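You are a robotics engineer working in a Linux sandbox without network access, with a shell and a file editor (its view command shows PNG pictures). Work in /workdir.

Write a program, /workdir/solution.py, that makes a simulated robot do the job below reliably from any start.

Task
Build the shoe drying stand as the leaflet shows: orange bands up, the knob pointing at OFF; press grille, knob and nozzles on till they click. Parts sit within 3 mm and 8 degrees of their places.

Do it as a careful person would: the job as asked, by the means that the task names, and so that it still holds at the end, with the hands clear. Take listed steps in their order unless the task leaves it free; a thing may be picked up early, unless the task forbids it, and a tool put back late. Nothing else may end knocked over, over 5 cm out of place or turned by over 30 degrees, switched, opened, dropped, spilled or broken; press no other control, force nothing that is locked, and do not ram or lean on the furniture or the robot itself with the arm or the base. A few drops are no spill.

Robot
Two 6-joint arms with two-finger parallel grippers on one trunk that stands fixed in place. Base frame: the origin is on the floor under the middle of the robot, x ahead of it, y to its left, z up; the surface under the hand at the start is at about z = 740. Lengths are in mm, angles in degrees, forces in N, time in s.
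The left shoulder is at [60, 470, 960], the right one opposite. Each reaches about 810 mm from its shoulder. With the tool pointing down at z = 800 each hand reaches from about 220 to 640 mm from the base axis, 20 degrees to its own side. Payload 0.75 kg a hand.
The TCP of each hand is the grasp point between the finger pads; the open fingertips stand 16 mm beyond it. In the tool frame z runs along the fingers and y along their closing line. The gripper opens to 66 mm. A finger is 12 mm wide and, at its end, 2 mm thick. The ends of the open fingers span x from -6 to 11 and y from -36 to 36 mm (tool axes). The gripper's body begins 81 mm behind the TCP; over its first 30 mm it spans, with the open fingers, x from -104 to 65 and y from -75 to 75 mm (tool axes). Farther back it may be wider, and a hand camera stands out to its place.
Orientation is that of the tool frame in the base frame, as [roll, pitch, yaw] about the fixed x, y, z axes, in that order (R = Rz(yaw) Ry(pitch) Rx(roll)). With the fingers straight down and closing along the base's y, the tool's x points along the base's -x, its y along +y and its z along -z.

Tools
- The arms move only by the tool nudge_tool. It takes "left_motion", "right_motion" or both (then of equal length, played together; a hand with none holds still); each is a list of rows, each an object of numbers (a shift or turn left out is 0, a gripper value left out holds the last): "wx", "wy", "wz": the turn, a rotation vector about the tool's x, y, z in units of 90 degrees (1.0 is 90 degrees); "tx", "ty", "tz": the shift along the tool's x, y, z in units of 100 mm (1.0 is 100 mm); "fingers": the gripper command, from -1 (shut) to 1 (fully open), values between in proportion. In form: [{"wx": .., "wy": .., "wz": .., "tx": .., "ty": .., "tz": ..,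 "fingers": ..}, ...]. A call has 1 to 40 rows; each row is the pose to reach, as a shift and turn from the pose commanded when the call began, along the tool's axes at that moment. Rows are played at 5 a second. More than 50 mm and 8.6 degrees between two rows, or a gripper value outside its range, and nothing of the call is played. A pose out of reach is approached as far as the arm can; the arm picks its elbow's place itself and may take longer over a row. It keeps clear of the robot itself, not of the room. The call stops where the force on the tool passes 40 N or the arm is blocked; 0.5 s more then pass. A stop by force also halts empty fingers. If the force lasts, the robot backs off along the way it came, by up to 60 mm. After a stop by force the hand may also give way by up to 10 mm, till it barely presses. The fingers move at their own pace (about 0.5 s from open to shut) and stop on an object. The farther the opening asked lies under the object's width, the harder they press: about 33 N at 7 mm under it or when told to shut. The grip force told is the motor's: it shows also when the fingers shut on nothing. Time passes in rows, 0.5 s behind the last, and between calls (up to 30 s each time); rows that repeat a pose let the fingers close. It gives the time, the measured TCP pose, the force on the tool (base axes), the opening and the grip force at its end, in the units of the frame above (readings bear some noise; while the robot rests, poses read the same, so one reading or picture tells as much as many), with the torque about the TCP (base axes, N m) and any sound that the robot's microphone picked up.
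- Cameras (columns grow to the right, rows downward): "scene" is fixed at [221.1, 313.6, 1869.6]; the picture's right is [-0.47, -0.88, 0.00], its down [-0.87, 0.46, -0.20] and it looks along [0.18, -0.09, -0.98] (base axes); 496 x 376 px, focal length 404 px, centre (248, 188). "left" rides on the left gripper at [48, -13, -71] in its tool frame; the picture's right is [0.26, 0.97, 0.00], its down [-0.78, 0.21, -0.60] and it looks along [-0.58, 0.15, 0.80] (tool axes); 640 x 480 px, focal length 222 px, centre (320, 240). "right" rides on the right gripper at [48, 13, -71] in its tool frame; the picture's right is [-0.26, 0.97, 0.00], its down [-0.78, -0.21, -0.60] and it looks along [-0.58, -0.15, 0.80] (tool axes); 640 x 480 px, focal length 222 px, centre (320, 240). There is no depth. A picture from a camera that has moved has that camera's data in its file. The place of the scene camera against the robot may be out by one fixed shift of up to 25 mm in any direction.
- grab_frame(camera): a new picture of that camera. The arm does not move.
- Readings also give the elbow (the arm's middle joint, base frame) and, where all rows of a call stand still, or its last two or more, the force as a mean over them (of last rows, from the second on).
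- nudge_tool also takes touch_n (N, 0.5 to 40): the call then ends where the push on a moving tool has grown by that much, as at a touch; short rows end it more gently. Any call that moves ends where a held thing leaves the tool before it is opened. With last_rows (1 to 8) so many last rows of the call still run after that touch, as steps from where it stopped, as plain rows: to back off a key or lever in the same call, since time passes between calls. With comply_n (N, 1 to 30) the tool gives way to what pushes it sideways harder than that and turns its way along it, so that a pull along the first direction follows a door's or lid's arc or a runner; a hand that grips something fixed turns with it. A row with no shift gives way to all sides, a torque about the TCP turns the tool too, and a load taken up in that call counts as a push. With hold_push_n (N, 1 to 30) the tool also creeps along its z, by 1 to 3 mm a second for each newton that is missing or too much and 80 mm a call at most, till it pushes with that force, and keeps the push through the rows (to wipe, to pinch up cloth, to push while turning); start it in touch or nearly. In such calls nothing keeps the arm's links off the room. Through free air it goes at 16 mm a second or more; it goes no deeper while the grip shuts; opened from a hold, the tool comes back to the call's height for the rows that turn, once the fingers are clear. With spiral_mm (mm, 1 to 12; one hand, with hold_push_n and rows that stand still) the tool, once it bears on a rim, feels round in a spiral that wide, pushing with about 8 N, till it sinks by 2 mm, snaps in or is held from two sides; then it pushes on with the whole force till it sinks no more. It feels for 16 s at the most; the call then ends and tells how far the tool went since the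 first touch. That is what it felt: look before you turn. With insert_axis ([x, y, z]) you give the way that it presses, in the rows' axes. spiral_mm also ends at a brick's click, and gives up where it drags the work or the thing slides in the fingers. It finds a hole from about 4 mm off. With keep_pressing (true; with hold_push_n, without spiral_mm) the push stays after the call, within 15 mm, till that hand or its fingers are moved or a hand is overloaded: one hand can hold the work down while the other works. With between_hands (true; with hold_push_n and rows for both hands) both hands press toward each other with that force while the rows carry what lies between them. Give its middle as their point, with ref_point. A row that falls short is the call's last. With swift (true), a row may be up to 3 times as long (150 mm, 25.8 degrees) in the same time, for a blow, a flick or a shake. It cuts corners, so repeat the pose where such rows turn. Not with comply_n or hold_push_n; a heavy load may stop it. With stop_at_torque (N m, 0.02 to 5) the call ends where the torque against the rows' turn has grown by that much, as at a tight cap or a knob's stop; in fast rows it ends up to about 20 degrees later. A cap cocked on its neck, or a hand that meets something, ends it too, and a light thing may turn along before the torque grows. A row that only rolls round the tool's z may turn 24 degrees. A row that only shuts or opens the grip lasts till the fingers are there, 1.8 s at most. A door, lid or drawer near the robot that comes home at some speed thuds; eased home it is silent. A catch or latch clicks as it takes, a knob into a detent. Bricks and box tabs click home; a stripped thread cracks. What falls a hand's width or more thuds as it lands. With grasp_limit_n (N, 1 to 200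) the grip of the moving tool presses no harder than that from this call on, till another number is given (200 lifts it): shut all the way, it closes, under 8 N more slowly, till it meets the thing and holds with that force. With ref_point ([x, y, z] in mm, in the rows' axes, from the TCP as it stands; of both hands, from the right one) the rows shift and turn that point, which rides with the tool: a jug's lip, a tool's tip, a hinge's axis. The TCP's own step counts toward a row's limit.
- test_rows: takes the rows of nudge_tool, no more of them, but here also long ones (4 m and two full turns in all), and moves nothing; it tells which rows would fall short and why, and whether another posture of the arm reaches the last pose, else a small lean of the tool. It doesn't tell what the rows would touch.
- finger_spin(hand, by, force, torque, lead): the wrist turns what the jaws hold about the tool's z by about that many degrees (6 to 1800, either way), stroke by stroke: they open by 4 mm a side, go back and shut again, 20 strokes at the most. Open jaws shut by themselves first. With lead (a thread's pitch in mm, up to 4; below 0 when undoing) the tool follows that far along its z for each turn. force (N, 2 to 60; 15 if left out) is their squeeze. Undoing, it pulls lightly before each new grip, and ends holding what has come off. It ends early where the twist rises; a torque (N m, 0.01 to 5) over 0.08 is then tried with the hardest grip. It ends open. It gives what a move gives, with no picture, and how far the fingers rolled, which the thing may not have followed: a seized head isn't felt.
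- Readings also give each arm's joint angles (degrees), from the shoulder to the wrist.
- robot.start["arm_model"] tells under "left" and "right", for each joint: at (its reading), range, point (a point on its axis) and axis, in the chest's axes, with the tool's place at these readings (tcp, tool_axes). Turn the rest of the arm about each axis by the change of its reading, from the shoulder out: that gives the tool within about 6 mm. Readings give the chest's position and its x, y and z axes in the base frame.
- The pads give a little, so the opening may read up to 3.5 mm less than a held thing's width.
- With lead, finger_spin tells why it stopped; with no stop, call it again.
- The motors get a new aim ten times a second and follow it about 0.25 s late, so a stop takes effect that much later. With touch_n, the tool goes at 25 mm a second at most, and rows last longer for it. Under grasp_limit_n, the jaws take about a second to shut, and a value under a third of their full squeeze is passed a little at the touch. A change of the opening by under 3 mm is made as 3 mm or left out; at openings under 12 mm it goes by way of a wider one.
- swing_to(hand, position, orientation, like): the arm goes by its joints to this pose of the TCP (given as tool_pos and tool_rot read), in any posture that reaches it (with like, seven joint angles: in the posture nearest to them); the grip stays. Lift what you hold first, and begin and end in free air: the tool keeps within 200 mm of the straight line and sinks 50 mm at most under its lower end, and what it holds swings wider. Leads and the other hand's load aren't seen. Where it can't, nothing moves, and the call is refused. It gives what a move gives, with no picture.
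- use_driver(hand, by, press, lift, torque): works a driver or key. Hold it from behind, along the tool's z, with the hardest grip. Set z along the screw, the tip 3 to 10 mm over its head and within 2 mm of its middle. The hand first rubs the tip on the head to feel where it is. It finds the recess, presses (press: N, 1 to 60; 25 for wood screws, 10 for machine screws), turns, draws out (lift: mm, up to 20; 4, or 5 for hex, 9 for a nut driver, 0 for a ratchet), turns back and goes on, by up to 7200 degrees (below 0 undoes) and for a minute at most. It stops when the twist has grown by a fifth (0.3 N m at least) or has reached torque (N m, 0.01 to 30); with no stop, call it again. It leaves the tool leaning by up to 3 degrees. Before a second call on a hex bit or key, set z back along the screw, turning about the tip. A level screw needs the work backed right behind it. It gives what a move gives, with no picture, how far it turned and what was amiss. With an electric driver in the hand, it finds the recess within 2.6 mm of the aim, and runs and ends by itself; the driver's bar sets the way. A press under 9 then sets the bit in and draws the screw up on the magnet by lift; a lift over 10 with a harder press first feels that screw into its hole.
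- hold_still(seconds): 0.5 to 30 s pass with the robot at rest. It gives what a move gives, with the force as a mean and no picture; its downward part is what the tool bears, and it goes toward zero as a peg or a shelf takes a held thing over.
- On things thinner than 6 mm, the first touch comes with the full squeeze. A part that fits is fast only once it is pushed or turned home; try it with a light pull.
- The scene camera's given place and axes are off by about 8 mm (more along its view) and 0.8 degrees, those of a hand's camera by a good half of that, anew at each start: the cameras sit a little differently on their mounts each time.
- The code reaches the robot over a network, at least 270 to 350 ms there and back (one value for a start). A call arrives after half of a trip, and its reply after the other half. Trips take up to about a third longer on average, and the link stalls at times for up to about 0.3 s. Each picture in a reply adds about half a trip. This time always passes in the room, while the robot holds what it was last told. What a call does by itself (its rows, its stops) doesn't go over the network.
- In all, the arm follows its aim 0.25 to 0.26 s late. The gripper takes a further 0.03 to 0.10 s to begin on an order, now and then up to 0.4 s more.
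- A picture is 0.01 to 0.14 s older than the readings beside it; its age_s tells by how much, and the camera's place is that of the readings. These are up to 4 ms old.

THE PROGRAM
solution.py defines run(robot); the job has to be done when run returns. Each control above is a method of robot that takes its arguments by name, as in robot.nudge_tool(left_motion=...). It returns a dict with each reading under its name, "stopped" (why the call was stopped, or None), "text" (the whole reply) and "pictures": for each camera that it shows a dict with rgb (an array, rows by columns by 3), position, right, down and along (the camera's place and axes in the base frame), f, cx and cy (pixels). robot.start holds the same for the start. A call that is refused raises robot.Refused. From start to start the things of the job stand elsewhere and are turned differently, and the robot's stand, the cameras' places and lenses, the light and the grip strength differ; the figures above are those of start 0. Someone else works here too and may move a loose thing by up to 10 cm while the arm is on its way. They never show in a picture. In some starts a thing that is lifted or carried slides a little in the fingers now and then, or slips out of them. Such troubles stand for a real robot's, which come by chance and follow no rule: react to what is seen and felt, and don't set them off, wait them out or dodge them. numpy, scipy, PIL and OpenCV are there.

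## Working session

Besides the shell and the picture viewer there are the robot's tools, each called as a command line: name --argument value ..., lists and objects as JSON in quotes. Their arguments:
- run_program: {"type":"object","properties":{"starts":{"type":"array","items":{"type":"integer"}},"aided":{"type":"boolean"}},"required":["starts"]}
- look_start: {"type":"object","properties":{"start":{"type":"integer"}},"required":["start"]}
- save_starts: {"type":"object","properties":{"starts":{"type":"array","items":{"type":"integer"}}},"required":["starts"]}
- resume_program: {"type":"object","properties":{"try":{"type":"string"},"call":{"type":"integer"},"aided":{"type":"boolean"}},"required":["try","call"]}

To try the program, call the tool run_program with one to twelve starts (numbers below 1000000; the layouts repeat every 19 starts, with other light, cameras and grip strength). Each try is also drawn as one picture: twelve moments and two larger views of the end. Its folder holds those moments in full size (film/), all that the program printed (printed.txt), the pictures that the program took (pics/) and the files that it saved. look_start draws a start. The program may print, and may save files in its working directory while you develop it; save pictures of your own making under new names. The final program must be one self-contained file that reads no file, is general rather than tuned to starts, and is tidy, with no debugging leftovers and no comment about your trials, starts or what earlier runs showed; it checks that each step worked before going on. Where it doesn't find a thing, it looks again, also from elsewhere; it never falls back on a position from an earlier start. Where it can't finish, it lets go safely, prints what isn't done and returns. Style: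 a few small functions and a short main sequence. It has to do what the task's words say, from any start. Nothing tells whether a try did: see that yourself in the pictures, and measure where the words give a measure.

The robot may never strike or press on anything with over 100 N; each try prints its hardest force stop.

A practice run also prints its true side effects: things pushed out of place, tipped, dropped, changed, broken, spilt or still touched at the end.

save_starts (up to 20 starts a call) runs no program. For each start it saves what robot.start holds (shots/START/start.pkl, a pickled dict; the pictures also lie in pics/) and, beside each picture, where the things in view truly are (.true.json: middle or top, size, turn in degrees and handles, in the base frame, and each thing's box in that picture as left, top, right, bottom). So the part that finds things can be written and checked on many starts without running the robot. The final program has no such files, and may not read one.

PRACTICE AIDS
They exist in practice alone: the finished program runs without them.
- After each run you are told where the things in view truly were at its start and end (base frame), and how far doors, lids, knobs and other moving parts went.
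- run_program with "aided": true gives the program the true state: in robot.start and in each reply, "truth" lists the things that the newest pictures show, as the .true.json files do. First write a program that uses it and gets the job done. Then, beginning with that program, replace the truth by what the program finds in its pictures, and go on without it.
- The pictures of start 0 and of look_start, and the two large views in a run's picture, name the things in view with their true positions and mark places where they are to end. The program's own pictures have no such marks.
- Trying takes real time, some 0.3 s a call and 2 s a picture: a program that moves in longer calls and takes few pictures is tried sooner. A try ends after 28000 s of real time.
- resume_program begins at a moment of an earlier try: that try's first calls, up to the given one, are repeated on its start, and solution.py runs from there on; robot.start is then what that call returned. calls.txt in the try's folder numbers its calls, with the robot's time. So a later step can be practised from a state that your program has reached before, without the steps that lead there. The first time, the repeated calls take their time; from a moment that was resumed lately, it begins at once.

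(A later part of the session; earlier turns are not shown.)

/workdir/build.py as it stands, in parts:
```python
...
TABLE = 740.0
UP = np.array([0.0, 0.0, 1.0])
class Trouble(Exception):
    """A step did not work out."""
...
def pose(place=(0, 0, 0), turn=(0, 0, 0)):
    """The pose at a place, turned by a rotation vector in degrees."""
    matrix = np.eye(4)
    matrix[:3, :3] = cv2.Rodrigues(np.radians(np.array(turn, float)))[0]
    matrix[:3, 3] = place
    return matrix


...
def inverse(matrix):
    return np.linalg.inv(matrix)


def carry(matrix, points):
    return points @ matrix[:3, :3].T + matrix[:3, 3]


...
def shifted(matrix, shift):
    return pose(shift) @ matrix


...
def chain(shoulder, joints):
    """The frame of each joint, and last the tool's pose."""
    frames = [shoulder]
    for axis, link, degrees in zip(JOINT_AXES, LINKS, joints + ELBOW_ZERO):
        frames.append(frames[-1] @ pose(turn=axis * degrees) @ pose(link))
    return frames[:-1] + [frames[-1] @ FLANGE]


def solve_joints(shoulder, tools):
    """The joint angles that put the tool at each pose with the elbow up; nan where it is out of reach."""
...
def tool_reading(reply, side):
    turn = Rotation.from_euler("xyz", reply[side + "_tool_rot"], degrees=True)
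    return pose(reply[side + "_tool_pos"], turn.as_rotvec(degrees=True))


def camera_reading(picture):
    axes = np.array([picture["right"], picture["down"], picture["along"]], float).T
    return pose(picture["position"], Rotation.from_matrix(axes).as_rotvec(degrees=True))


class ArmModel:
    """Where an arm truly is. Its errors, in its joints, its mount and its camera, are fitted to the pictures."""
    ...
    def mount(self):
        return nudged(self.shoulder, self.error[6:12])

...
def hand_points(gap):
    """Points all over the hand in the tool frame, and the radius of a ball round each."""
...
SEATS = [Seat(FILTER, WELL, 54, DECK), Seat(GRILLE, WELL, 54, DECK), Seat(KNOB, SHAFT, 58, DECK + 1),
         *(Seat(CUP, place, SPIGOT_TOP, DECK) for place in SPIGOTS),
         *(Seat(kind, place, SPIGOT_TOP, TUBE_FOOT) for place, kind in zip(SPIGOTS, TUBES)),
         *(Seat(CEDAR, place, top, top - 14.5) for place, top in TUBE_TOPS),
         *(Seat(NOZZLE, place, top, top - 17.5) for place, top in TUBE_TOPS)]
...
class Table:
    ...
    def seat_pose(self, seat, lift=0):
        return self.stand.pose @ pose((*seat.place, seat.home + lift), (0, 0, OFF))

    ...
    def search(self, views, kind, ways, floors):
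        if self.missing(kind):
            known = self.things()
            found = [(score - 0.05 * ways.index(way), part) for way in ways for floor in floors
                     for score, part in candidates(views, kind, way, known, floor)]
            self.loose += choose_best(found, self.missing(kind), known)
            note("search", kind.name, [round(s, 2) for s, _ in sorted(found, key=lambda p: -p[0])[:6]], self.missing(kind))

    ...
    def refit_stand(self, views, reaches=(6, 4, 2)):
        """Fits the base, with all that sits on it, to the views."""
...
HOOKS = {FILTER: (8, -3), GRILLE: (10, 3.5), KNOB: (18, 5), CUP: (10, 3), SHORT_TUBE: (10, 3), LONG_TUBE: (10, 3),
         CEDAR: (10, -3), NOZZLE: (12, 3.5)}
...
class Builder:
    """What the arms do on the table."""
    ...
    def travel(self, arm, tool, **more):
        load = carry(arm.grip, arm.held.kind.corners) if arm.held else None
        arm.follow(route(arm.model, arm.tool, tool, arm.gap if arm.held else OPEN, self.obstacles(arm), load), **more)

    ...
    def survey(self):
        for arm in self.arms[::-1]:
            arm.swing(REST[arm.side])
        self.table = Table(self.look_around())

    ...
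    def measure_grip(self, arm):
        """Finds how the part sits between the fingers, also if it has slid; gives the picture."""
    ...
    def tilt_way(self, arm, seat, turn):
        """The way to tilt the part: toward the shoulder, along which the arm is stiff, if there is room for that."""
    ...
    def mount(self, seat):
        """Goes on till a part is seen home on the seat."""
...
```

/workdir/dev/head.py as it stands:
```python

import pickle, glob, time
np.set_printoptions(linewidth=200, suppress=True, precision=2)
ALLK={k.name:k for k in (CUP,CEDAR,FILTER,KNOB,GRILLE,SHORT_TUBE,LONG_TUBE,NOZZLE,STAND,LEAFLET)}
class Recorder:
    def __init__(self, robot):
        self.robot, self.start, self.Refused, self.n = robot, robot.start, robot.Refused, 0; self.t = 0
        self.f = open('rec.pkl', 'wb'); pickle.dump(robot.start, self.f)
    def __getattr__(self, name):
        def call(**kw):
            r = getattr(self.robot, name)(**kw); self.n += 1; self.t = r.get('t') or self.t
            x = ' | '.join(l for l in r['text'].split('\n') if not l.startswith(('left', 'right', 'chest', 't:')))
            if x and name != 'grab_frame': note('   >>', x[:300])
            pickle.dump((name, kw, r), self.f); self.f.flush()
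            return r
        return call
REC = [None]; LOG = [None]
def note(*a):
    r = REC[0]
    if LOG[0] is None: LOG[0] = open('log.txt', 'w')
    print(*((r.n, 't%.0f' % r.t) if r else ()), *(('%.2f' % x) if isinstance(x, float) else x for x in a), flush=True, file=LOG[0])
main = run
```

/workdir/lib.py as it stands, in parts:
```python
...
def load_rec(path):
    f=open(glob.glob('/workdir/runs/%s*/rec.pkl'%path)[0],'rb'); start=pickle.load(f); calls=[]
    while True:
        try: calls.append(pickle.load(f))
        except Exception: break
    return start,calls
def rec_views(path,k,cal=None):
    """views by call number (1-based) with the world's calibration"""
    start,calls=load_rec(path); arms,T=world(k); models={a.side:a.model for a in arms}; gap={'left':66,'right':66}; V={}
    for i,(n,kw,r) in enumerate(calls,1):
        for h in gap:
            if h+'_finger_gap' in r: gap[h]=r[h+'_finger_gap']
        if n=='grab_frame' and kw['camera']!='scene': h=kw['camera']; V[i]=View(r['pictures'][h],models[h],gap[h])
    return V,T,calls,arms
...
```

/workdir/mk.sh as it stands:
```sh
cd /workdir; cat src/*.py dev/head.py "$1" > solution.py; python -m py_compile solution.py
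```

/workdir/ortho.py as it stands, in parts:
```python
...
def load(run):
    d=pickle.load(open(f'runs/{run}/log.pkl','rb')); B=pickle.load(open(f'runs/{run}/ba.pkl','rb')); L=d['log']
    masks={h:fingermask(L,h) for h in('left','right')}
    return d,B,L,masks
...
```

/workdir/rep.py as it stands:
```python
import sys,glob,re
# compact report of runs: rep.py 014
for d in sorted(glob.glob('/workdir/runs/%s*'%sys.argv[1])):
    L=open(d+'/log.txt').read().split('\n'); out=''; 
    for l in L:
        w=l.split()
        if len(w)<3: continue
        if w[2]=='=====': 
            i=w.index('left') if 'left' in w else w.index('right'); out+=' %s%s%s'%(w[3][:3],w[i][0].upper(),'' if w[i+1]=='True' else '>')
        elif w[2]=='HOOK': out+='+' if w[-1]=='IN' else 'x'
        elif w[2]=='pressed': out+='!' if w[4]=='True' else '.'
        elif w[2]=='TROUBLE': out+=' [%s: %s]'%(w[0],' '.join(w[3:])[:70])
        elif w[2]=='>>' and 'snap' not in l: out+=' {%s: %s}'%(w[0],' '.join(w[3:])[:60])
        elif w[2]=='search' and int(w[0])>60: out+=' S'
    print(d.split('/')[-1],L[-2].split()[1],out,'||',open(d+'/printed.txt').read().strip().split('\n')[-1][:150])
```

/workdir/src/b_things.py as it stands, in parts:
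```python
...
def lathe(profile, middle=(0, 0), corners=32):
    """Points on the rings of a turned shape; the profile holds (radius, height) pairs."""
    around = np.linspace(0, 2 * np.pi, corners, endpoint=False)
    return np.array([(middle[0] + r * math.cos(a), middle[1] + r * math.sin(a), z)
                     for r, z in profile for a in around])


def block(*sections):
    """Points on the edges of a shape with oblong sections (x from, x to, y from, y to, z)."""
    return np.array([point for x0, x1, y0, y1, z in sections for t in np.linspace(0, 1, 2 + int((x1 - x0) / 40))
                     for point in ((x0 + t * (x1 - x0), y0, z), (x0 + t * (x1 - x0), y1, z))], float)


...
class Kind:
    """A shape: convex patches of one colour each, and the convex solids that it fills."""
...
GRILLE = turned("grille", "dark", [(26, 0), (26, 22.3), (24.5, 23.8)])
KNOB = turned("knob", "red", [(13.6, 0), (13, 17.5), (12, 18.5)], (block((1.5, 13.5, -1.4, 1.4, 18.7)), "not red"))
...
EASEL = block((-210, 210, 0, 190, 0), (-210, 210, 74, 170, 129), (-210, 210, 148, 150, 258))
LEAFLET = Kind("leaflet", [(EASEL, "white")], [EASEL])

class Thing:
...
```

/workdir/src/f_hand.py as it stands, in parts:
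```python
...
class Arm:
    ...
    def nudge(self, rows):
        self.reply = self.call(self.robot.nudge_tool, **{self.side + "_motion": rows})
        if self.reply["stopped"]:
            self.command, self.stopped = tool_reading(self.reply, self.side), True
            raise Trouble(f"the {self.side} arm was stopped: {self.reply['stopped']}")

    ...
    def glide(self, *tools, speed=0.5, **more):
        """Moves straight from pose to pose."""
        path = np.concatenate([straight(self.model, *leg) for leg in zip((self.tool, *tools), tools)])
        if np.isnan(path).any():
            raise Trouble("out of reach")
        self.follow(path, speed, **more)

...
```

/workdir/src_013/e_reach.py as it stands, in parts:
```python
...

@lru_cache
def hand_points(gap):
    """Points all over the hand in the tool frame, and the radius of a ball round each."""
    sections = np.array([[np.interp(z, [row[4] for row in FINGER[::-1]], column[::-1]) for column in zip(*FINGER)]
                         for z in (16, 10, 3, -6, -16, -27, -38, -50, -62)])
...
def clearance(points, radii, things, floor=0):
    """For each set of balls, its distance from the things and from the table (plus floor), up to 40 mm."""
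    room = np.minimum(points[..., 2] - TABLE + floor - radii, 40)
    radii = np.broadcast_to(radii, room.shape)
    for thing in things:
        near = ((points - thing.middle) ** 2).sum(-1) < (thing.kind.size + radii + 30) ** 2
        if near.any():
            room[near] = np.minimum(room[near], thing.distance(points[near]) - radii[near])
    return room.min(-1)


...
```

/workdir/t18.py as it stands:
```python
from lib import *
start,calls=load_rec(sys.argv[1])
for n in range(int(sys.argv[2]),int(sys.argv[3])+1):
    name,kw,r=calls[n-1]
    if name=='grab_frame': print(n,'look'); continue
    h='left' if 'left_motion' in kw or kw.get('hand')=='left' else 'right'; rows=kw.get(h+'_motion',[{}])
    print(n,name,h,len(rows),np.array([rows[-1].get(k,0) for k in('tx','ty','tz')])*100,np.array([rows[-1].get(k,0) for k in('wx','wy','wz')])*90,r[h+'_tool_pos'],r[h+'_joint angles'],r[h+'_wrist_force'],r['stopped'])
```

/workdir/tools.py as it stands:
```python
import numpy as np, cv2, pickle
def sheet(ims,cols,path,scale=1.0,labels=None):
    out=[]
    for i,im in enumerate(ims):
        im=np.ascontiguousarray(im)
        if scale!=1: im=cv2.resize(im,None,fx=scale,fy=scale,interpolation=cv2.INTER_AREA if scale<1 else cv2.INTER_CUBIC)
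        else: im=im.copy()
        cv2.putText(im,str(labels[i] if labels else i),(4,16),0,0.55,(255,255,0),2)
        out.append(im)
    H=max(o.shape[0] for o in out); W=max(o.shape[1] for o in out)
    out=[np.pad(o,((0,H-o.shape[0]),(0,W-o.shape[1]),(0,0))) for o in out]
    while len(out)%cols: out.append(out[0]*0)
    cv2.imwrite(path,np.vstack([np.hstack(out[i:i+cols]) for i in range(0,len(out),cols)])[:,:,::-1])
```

View /workdir/runs/014_start1/film.png

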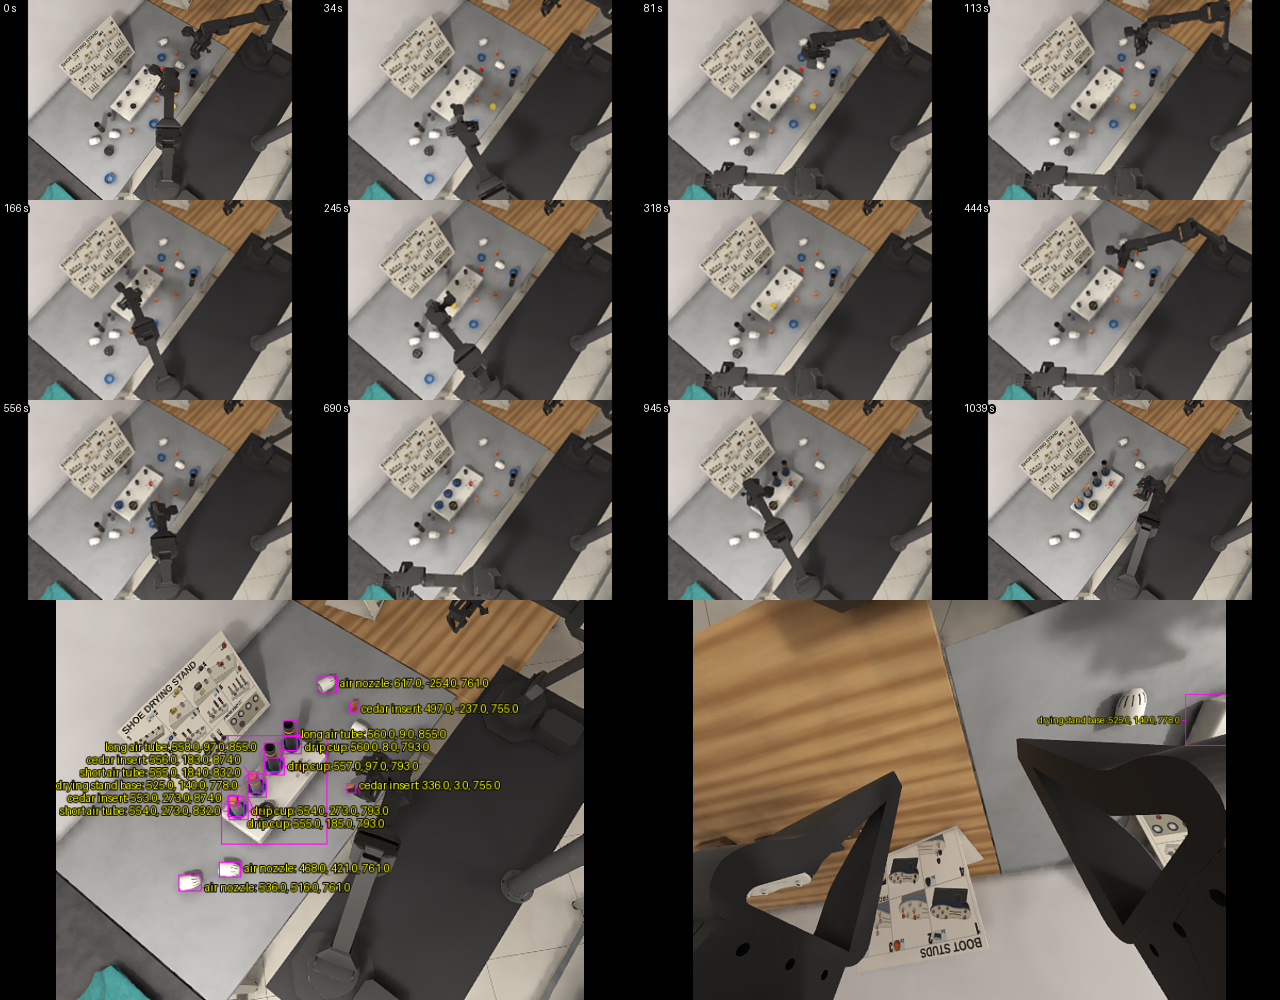

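```bash
cd /workdir
python - <<'E'
from lib import *
for run,n in (('014_start0',755),('014_start0',759),('014_start1',401)):
    start,calls=load_rec(run); r=calls[n-1][2]; T=tool_reading(r,'left'); P,R=hand_points(50); W=carry(T,P)
    i=np.argsort(W[:,0]-R)[:4]; m=ArmModel(start,'left'); F=chain(m.shoulder,solve_joints(m.shoulder,T))
    print(run,[ (tuple(P[j].round()),tuple(W[j].round())) for j in i].__repr__().replace('np.float64',''), 'elbow',F[2][:3,3],'wrist',F[4][:3,3])
# scene picture with a grid at candidate heights
start=pickle.load(open('shots/1/start.pkl','rb')); p=start['pictures']['scene']; C=camera_reading(p); im=cv2.resize(np.array(p['rgb']),None,fx=2.5,fy=2.5,interpolation=cv2.INTER_CUBIC)
im=np.clip((im/255.)**0.6*255,0,255).astype(np.uint8)
def pr(X): L=carry(inverse(C),np.array(X,float)); return ((L[:,:2]/L[:,2:]*p['f']+(p['cx'],p['cy']))*2.5).astype(np.int32)
for x,z,c in ((150,800,(255,0,0)),(200,800,(0,255,0)),(150,860,(255,255,0))):
    cv2.polylines(im,[pr([(x,-600,z),(x,600,z)])],False,c,1,cv2.LINE_AA)
cv2.imwrite('v/a.png',im[:,:,::-1])
E
```

```text
014_start0 [(((-112.0), (22.0), (-135.0)), ((126.0), (-40.0), (861.0))), (((-112.0), (22.0), (-115.0)), ((134.0), (-47.0), (844.0))), (((0.0), (0.0), (-215.0)), ((177.0), (-69.0), (987.0))), (((-95.0), (22.0), (-135.0)), ((136.0), (-51.0), (869.0)))] elbow [ 121.21  197.71 1085.89] wrist [182.36 -74.06 974.52]
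014_start0 [(((-112.0), (22.0), (-135.0)), ((123.0), (-43.0), (861.0))), (((0.0), (0.0), (-215.0)), ((173.0), (-71.0), (988.0))), (((-112.0), (22.0), (-115.0)), ((131.0), (-50.0), (844.0))), (((-95.0), (22.0), (-135.0)), ((133.0), (-54.0), (870.0)))] elbow [ 119.37  196.94 1085.1 ] wrist [178.75 -75.98 975.62]
014_start1 [(((-112.0), (-22.0), (-135.0)), ((163.0), (-35.0), (854.0))), (((0.0), (0.0), (-215.0)), ((212.0), (-39.0), (984.0))), (((-112.0), (0.0), (-135.0)), ((171.0), (-56.0), (854.0))), (((-112.0), (-22.0), (-115.0)), ((174.0), (-31.0), (837.0)))] elbow [ 139.9   216.94 1111.98] wrist [219.86 -36.02 971.91]
```

View /workdir/v/a.png

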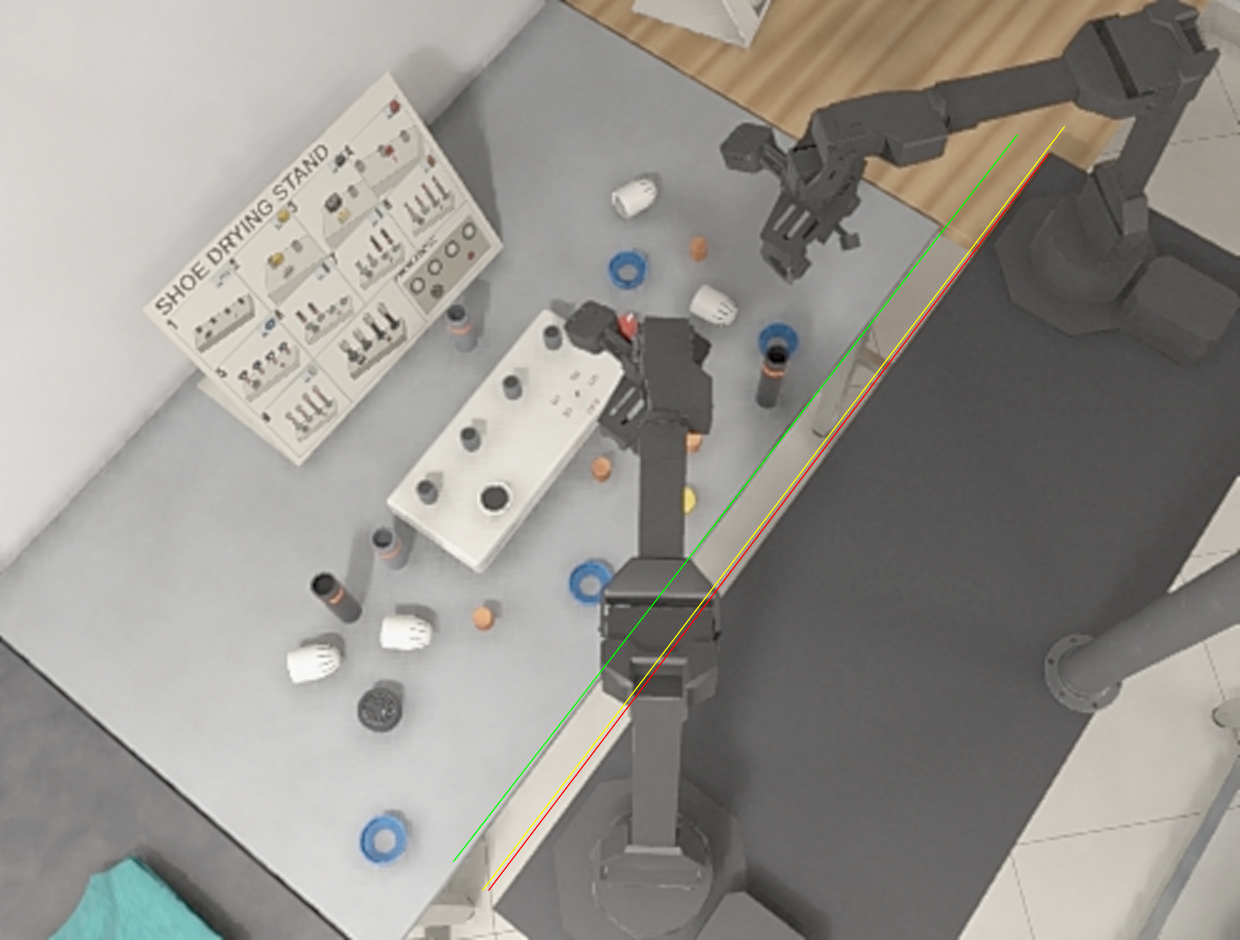

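```bash
cd /workdir && grep -h closed runs/014*/log.txt | sed 's/  */ /g' | awk '{printf "%s %s %s %s | ", $4,$5,$6,$7}' ; echo; python - <<'E'
s=open('src/b_things.py').read()
s=s.replace('''LEAFLET = Kind(''','''PLATFORM = [block((-100, 185, -640, 640, -100), (-100, 185, -640, 640, 120)),
            *(lathe([(90, 0), (90, 250)], (60, y), 8) for y in (-470, 470))]
ROBOT = Kind("robot", [(PLATFORM[0], "dark")], PLATFORM, opaque=False)
LEAFLET = Kind(''')
open('src/b_things.py','w').write(s)
s=open('src/e_reach.py').read()
s=s.replace('''"""For each set of balls, its distance from the things and from the table (plus floor), up to 40 mm."""''','''"""For each set of balls, its distance from the things, the robot's body and the table (plus floor), up to 40 mm."""''')
s=s.replace('''    for thing in things:
        near = ((points - thing.middle) ** 2).sum(-1) < (thing.kind.size + radii + 30) ** 2
''','''    for thing in (BODY, *things):
        near = points[..., 0] < 260 if thing is BODY else ((points - thing.middle) ** 2).sum(-1) < (thing.kind.size + radii + 30) ** 2
''')
s=s.replace('''

@lru_cache
def hand_points''','''BODY = Thing(ROBOT, pose(UP * TABLE))


@lru_cache
def hand_points''')
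open('src/e_reach.py','w').write(s)
s=open('src/f_hand.py').read()
s=s.replace('''        if self.reply["stopped"]:
''','''        if why := self.reply["stopped"] or "out of reach" in self.reply["text"] and "out of reach":
''').replace("{self.reply['stopped']}","{why}")
open('src/f_hand.py','w').write(s)
s=open('dev/head.py').read()
s=s.replace("if not l.startswith(('left', 'right', 'chest', 't:')))","if not l.startswith(('left_', 'right_', 'chest', 't:')) and 'joints allow' not in l)")
open('dev/head.py','w').write(s)
E
cat > dev/e6.py <<'E'
# variants: tilt, approach (z, bias), legs of (z, tilt share, bias)
V = {GRILLE: {'A': (10, 3, [(0, 1, 2.5), (-3.5, 1, 0)], [(-5, .5, -.5), (-7, 0, 0)]),
              'B': (12, 5, [(1, 1, 5), (0.5, 1, -3)], [(-2.5, .7, -2.5), (-7, 0, -.5)]),
              'C': (14, 3.5, [(3, 1, 3), (0, 1, -2), (-2, 1, -3)], [(-4.5, .5, -2), (-7, 0, -.5)]),
              'D': (12, 1.5, [(1, 1, 1), (-3, 1, -1.5)], [(-5, .5, -1), (-7, 0, 0)])},
     KNOB: {'A': (18, 3, [(0, 1, 2.5), (-3.5, 1, 0)], [(-5, .5, -.5), (-7, 0, 0)]),
            'B': (20, 5.5, [(-1.5, 1, 5.5), (-2, 1, -3.5)], [(-4.5, .7, -2.5), (-7, 0, -.5)]),
            'C': (27, 5.5, [(-1, 1, 5), (-2, 1, -3.5)], [(-4.5, .7, -2.5), (-7, 0, -.5)]),
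            'D': (27, 2, [(0, 1, 1.8), (-3.5, 1, -1.5)], [(-5, .5, -1), (-7, 0, 0)])}}
old_lead = Builder.lead_in
def lead_in(self, arm, seat, turn):
    if seat.kind not in V: return old_lead(self, arm, seat, turn)
    def foot():
        d = (arm.tool @ arm.grip - self.table.seat_pose(seat, seat.mouth - seat.home))[:3, 3]
        return np.array([d @ way, d @ np.cross(UP, way), d[2]]).round(1)
    way = self.tilt_way(arm, seat, turn)
    at = partial(self.hook_pose, arm, seat, turn, way)
    for i, aside in enumerate((0, 1, -1, 0, 1.7, -1.7, 0, 0, 0, 0, 0)):
        for name, (tilt, bias, hook, right) in V[seat.kind].items():
            HOOKS[seat.kind] = (tilt, 1)
            self.travel(arm, at(26, 1, bias))
            self.table.refit_stand([self.measure_grip(arm)])
            arm.glide(at(7, 1, bias, aside), speed=0.3); a = foot()
            arm.glide(*(at(*leg, aside) for leg in hook), speed=0.1); b = foot()
            arm.glide(*(at(*leg, aside) for leg in right), speed=0.2); c = foot()
            note("HOOK", seat.kind.name, name, aside, a, b, c, "IN" if c[2] < -3.2 else "FAIL")
            if i >= 7 and c[2] < -3.2: return
            arm.glide(shifted(arm.tool, UP * 14), speed=0.4)
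    raise Trouble('no')
Builder.lead_in = lead_in
def run(robot):
    REC[0] = Recorder(robot); b = Builder(REC[0]); b.survey()
    for i in (1, 2): b.mount(SEATS[i])
E
cat > rep2.py <<'E'
import sys,glob,re,collections
for d in sorted(glob.glob('/workdir/runs/%s*'%sys.argv[1])):
    R=collections.defaultdict(str)
    for l in open(d+'/log.txt'):
        m=re.search(r'HOOK (\D+) (\w+) (\S+) .*(IN|FAIL)',l)
        if m: R[m[1][:3]+m[2]]+='+' if m[4]=='IN' else '.'
        if 'TROUBLE' in l or 'tilt' in l or '=====' in l: R['x']+=' '.join(l.split()[2:])[:50]+'; '
    print(d.split('/')[-1],' '.join('%s %s'%kv for kv in R.items() if kv[0]!='x'),'\n    ',R['x'][:500])
E
bash mk.sh dev/e6.py
```

```text
[-0.58 -0.12 -4.24] 34.40 | [-0.18 -0.07 1.88] 34.70 | [0.54 0.86 1.45] 49.10 | [-0.15 -0.93 0.06] 26.00 | [-1.05 1.5 -0.98] 25.80 | [ 0.27 0.41 -0.26] | [-0.07 -0.63 0.11] 26.00 | [-1.5 -0.24 -1.12] 25.80 | [-0.27 1. -1.78] 53.20 | [ 0.55 0.08 -0.3 | [1.52 0.93 0.67] 54.20 | [-2.21 -1.96 40.74] 0.00 | [-0.46 -0.21 -0.33] 34.60 | [-0.09 0.58 0.69] 49.30 | [0.3 0.01 1.89] 26.40 | [0.63 0.56 1.2 ] | [ 0.93 -0.11 0.8 | [-0.6 1.7 -1.39] 53.50 | [0.17 0.9 1.74] 53.60 | [ 0.56 0.98 -1.97] | [ 0.73 -0.45 -0.86] | [-0.07 0.37 1.89] 29.50 | [0.69 0.12 1.54] 30.30 | [ 0.51 -0.56 1.26] | [-0.03 0.39 1.85] 30.00 | [1.39 0.03 0.75] 22.40 | [ 0.47 -0.05 0.94] | 
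```

run_program --starts '[0,1,4,7]'

```text
start 0: the program ran to its end; ended at 982 s after 423 calls; force stops 0; side effects: none; picture: runs/015_start0/film.png
truly, at the start (base frame, mm): drying stand base middle [464.0, 271.0, 778.0], turned -91.0 degrees; drip cup middle [362.0, 513.0, 747.0], turned -163.0 degrees; short air tube middle [328.0, 55.0, 782.0], turned -122.0 degrees; cedar insert middle [317.0, 586.0, 755.0], turned -146.0 degrees; drip cup middle [264.0, -45.0, 747.0], turned 151.0 degrees; short air tube middle [461.0, 715.0, 782.0], turned -129.0 degrees; cedar insert middle [577.0, 652.0, 755.0], turned -171.0 degrees; drip cup middle [266.0, 684.0, 747.0], turned -121.0 degrees; long air tube middle [427.0, -91.0, 805.0], turned 32.0 degrees; cedar insert middle [331.0, 346.0, 755.0], turned 2.0 degrees; drip cup middle [274.0, -132.0, 747.0], turned 106.0 degrees; long air tube middle [297.0, 418.0, 805.0], turned -107.0 degrees; cedar insert middle [608.0, -75.0, 755.0], turned 172.0 degrees; air filter middle [600.0, 80.0, 749.0], turned -178.0 degrees; air nozzle middle [342.0, 739.0, 761.0], turned 91.0 degrees; air nozzle middle [481.0, 612.0, 761.0], turned 152.0 degrees
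truly, at the end (base frame, mm): drying stand base middle [464.0, 271.0, 778.0], turned -91.0 degrees; drip cup middle [362.0, 513.0, 747.0], turned -163.0 degrees; short air tube middle [328.0, 55.0, 782.0], turned -122.0 degrees; cedar insert middle [317.0, 586.0, 755.0], turned -146.0 degrees; drip cup middle [264.0, -45.0, 747.0], turned 151.0 degrees; short air tube middle [461.0, 715.0, 782.0], turned -129.0 degrees; cedar insert middle [577.0, 652.0, 755.0], turned -171.0 degrees; drip cup middle [266.0, 684.0, 747.0], turned -121.0 degrees; long air tube middle [427.0, -91.0, 805.0], turned 32.0 degrees; cedar insert middle [331.0, 346.0, 755.0], turned 2.0 degrees; drip cup middle [274.0, -132.0, 747.0], turned 106.0 degrees; long air tube middle [297.0, 418.0, 805.0], turned -107.0 degrees; cedar insert middle [608.0, -75.0, 755.0], turned 172.0 degrees; air filter middle [600.0, 80.0, 749.0], turned -178.0 degrees; air nozzle middle [342.0, 739.0, 761.0], turned 91.0 degrees; air nozzle middle [481.0, 612.0, 761.0], turned 152.0 degrees

start 1: the program ran to its end; ended at 2330 s after 927 calls; force stops 2, the hardest at 40 N; side effects: none; picture: runs/015_start1/film.png
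truly, at the start (base frame, mm): drying stand base middle [525.0, 140.0, 778.0], turned -89.0 degrees; drip cup middle [334.0, 626.0, 747.0], turned -149.0 degrees; short air tube middle [674.0, 64.0, 782.0], turned 48.0 degrees; cedar insert middle [406.0, 352.0, 755.0], turned 61.0 degrees; drip cup middle [559.0, -155.0, 747.0], turned -91.0 degrees; short air tube middle [550.0, 355.0, 782.0], turned 125.0 degrees; cedar insert middle [407.0, 106.0, 755.0], turned -161.0 degrees; drip cup middle [327.0, 236.0, 747.0], turned -109.0 degrees; long air tube middle [294.0, -112.0, 805.0], turned 98.0 degrees; cedar insert middle [336.0, 3.0, 755.0], turned -63.0 degrees; drip cup middle [327.0, -185.0, 747.0], turned 28.0 degrees; long air tube middle [552.0, 443.0, 805.0], turned -166.0 degrees; cedar insert middle [497.0, -237.0, 755.0], turned 123.0 degrees; air filter middle [300.0, 79.0, 749.0], turned 102.0 degrees; air nozzle middle [468.0, 421.0, 761.0], turned -148.0 degrees; air nozzle middle [536.0, 516.0, 761.0], turned -131.0 degrees
truly, at the end (base frame, mm): drying stand base middle [498.0, 151.0, 778.0], turned -99.0 degrees; drip cup middle [334.0, 626.0, 747.0], turned -149.0 degrees; short air tube middle [674.0, 64.0, 782.0], turned 48.0 degrees; cedar insert middle [406.0, 352.0, 755.0], turned 61.0 degrees; drip cup middle [559.0, -155.0, 747.0], turned -91.0 degrees; short air tube middle [550.0, 355.0, 782.0], turned 125.0 degrees; cedar insert middle [399.0, 109.0, 755.0], turned -156.0 degrees; drip cup middle [327.0, 236.0, 747.0], turned -109.0 degrees; long air tube middle [294.0, -112.0, 805.0], turned 98.0 degrees; cedar insert middle [336.0, 3.0, 755.0], turned -63.0 degrees; drip cup middle [327.0, -185.0, 747.0], turned 28.0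 degrees; long air tube middle [552.0, 443.0, 805.0], turned -166.0 degrees; cedar insert middle [497.0, -237.0, 755.0], turned 123.0 degrees; air filter middle [300.0, 79.0, 749.0], turned 102.0 degrees; air nozzle middle [468.0, 421.0, 761.0], turned -148.0 degrees; air nozzle middle [536.0, 516.0, 761.0], turned -131.0 degrees
Trying again: the left arm was stopped: stopped in row 5 (left hand): the force on the tool passed its limit at 40 N (the readings are from after the stop); the commanded pose is now the measured one.
Trying again: the left arm was stopped: stopped in row 5 (left hand): the force on the tool passed its limit at 40 N (the readings are from after the stop); the commanded pose is now the measured one.
Trying again: no.
Trying again: the knob is not where it was.

start 4: the program crashed; ended at 5592 s after 2148 calls; force stops 1, the hardest at 41 N; side effects: none; picture: runs/015_start4/film.png
truly, at the start (base frame, mm): drying stand base middle [582.0, 221.0, 778.0], turned 74.0 degrees; drip cup middle [410.0, 322.0, 747.0], turned 13.0 degrees; short air tube middle [496.0, -79.0, 782.0], turned -39.0 degrees; cedar insert middle [581.0, 570.0, 755.0], turned 108.0 degrees; drip cup middle [321.0, -31.0, 747.0], turned -97.0 degrees; short air tube middle [306.0, 558.0, 782.0], turned 167.0 degrees; cedar insert middle [383.0, 510.0, 755.0], turned 72.0 degrees; drip cup middle [448.0, 674.0, 747.0], turned -97.0 degrees; long air tube middle [552.0, -184.0, 805.0], turned -28.0 degrees; cedar insert middle [563.0, -33.0, 755.0], turned 178.0 degrees; drip cup middle [413.0, -213.0, 747.0], turned -172.0 degrees; long air tube middle [654.0, 471.0, 805.0], turned 74.0 degrees; cedar insert middle [409.0, -9.0, 755.0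], turned -38.0 degrees; air filter middle [389.0, 47.0, 749.0], turned -167.0 degrees; air nozzle middle [654.0, 573.0, 761.0], turned -139.0 degrees; air nozzle middle [354.0, 747.0, 761.0], turned -178.0 degrees
truly, at the end (base frame, mm): drying stand base middle [593.0, 222.0, 778.0], turned 69.0 degrees; drip cup middle [410.0, 322.0, 747.0], turned 13.0 degrees; short air tube middle [496.0, -79.0, 782.0], turned -39.0 degrees; cedar insert middle [581.0, 570.0, 755.0], turned 108.0 degrees; drip cup middle [321.0, -31.0, 747.0], turned -97.0 degrees; short air tube middle [306.0, 558.0, 782.0], turned 167.0 degrees; drip cup middle [448.0, 674.0, 747.0], turned -97.0 degrees; long air tube middle [552.0, -184.0, 805.0], turned -28.0 degrees; cedar insert middle [563.0, -33.0, 755.0], turned 178.0 degrees; drip cup middle [413.0, -213.0, 747.0], turned -172.0 degrees; long air tube middle [654.0, 471.0, 805.0], turned 74.0 degrees; cedar insert middle [409.0, -9.0, 755.0], turned -38.0 degrees; air filter middle [389.0, 47.0, 749.0], turned -167.0 degrees; air nozzle middle [654.0, 573.0, 761.0], turned -139.0 degrees; air nozzle middle [354.0, 747.0, 761.0], turned -178.0 degrees; air nozzle middle [321.0, 231.0, 761.0], turned 128.0 degrees
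Trying again: the left arm was stopped: stopped in row 9 (left hand): the force on the tool passed its limit at 41 N (the readings are from after the stop); the commanded pose is now the measured one.
Trying again: the left arm was stopped: out of reach.
Trying again: no.
Trying again: no.
Trying again: no.
Trying again: the left arm was stopped: out of reach.
Trying again: no.
Trying again: the left arm was stopped: out of reach.
Trying again: no clear way.
Traceback (most recent call last):
  File "solution.py", line 1308, in run
    for i in (1, 2): b.mount(SEATS[i])
                     ~~~~~~~^^^^^^^^^^
  File "solution.py", line 1238, in mount
    raise Trouble(f"a {seat.kind.name} could not be fitted")
<run_path>.Trouble: a knob could not be fitted

start 7: the program ran to its end; ended at 939 s after 414 calls; force stops 0; side effects: none; picture: runs/015_start7/film.png
truly, at the start (base frame, mm): drying stand base middle [501.0, 234.0, 778.0], turned -93.0 degrees; drip cup middle [471.0, 689.0, 747.0], turned -45.0 degrees; short air tube middle [595.0, -7.0, 782.0], turned 154.0 degrees; cedar insert middle [370.0, 637.0, 755.0], turned 67.0 degrees; drip cup middle [398.0, -61.0, 747.0], turned -149.0 degrees; short air tube middle [663.0, 477.0, 782.0], turned 40.0 degrees; cedar insert middle [323.0, 280.0, 755.0], turned -43.0 degrees; drip cup middle [590.0, 479.0, 747.0], turned -5.0 degrees; long air tube middle [572.0, -150.0, 805.0], turned -96.0 degrees; cedar insert middle [639.0, -69.0, 755.0], turned 149.0 degrees; drip cup middle [385.0, -201.0, 747.0], turned -113.0 degrees; long air tube middle [479.0, 484.0, 805.0], turned 170.0 degrees; cedar insert middle [572.0, -229.0, 755.0], turned 12.0 degrees; air filter middle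 [415.0, 457.0, 749.0], turned 77.0 degrees; air nozzle middle [625.0, 377.0, 761.0], turned -93.0 degrees; air nozzle middle [570.0, 679.0, 761.0], turned -162.0 degrees
truly, at the end (base frame, mm): drying stand base middle [501.0, 234.0, 778.0], turned -93.0 degrees; drip cup middle [471.0, 689.0, 747.0], turned -45.0 degrees; short air tube middle [595.0, -7.0, 782.0], turned 154.0 degrees; cedar insert middle [370.0, 637.0, 755.0], turned 67.0 degrees; drip cup middle [398.0, -61.0, 747.0], turned -149.0 degrees; short air tube middle [663.0, 477.0, 782.0], turned 40.0 degrees; cedar insert middle [323.0, 280.0, 755.0], turned -43.0 degrees; drip cup middle [590.0, 479.0, 747.0], turned -5.0 degrees; long air tube middle [572.0, -150.0, 805.0], turned -96.0 degrees; cedar insert middle [639.0, -69.0, 755.0], turned 149.0 degrees; drip cup middle [385.0, -201.0, 747.0], turned -113.0 degrees; long air tube middle [479.0, 484.0, 805.0], turned 170.0 degrees; cedar insert middle [572.0, -229.0, 755.0], turned 12.0 degrees; air filter middle [415.0, 457.0, 749.0], turned 77.0 degrees; air nozzle middle [625.0, 377.0, 761.0], turned -93.0 degrees; air nozzle middle [570.0, 679.0, 761.0], turned -162.0 degrees
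```

```bash
cd /workdir && wc -l src/*.py dev/*.py && cat mk.sh
```

```text
  164 src/a_arm.py
  113 src/b_things.py
  177 src/c_views.py
  151 src/d_find.py
   81 src/e_reach.py
  133 src/f_hand.py
   79 src/g_plan.py
  105 src/h_bench.py
  250 src/i_work.py
   53 dev/e1.py
   29 dev/e2.py
   26 dev/e3.py
   10 dev/e4.py
   41 dev/e5.py
   33 dev/e6.py
    2 dev/full.py
   22 dev/head.py
 1469 total
cd /workdir; cat src/*.py dev/head.py "$1" > solution.py; python -m py_compile solution.py
```

```bash
cd /workdir && python rep2.py 015 2>&1 | head -120
```

```text
015_start0 gri0 .++..++..+...+ gri1 ++++ griA ... griB +.. griC +.. griD ... kno0 .+++.++..+++.+ kno1 .++. knoA ... knoB ++. knoC ++. knoD +.. 
     ===== grille left True 0.25 0.00 0.00; tilt -180 0.00 6.61; ===== knob left True 0.01 0.00 0.00; tilt 160 0.73 5.74; 
015_start1 gri0 .+++.+++++++.+ gri1 .++. griA ..+ griB +++ griC +.+ griD ++. kno0 +++.++..++++........................+++++++++++.+ kno1 ++..+....++++ knoA +..++. knoB +...+. knoC ...++. knoD ...++. 
     ===== grille left True 0.25 0.00 0.00; tilt -180 0.27 5.73; ===== knob right False 2.20 12.00 12.00; ===== knob left True 0.65 21.00 21.00; tilt -20 1.99 8.28; TROUBLE the left arm was stopped: stopped in row 5; ===== knob left True 0.79 12.00 12.00; tilt -20 1.07 8.56; TROUBLE the left arm was stopped: stopped in row 5; ===== knob right False 5.40 45.86 45.00; ===== knob left True 0.16 12.00 12.00; tilt 20 1.85 8.61; TROUBLE no; ===== knob left True 0.39 12.00 12.00; TROUBLE the knob is not whe
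015_start4 gri0 +++++++++++++++++++++ gri1 ++++++++ griA +.++++ griB ++.+++ griC +++++ griD +++++ kno0 +.+....+++.+........................+++.........................+++.........................+++..+......+.......................+........+ kno1 ..+.............+++......... knoA ......+..+..++.+.... knoB +..........+.....+. knoC +................. knoD .+..............+. 
     ===== grille left True 0.60 27.00 27.00; tilt 0 2.84 4.04; TROUBLE the left arm was stopped: stopped in row 9; ===== grille left True 0.57 21.00 21.00; tilt 0 3.00 3.80; ===== knob left True 0.40 12.00 12.00; tilt 0 0.43 7.37; TROUBLE the left arm was stopped: out of reach; ===== knob left True 0.48 21.00 21.00; tilt 40 2.28 6.27; TROUBLE no; ===== knob left True 0.48 21.00 21.00; tilt 40 2.53 5.76; TROUBLE no; ===== knob left True 0.49 21.00 21.00; tilt 40 2.30 6.81; TROUBLE no; ===== knob left
015_start7 gri0 +++++++++++++ gri1 ++++ griA .+. griB +++ griC +++ griD .+. kno0 +++++++++++++ kno1 ++++ knoA ++. knoB .+. knoC .+. knoD ++. 
     ===== grille left True 1.19 21.00 21.00; tilt 0 0.00 6.63; ===== knob left True 0.13 12.00 12.00; tilt 160 0.57 6.13; 
```

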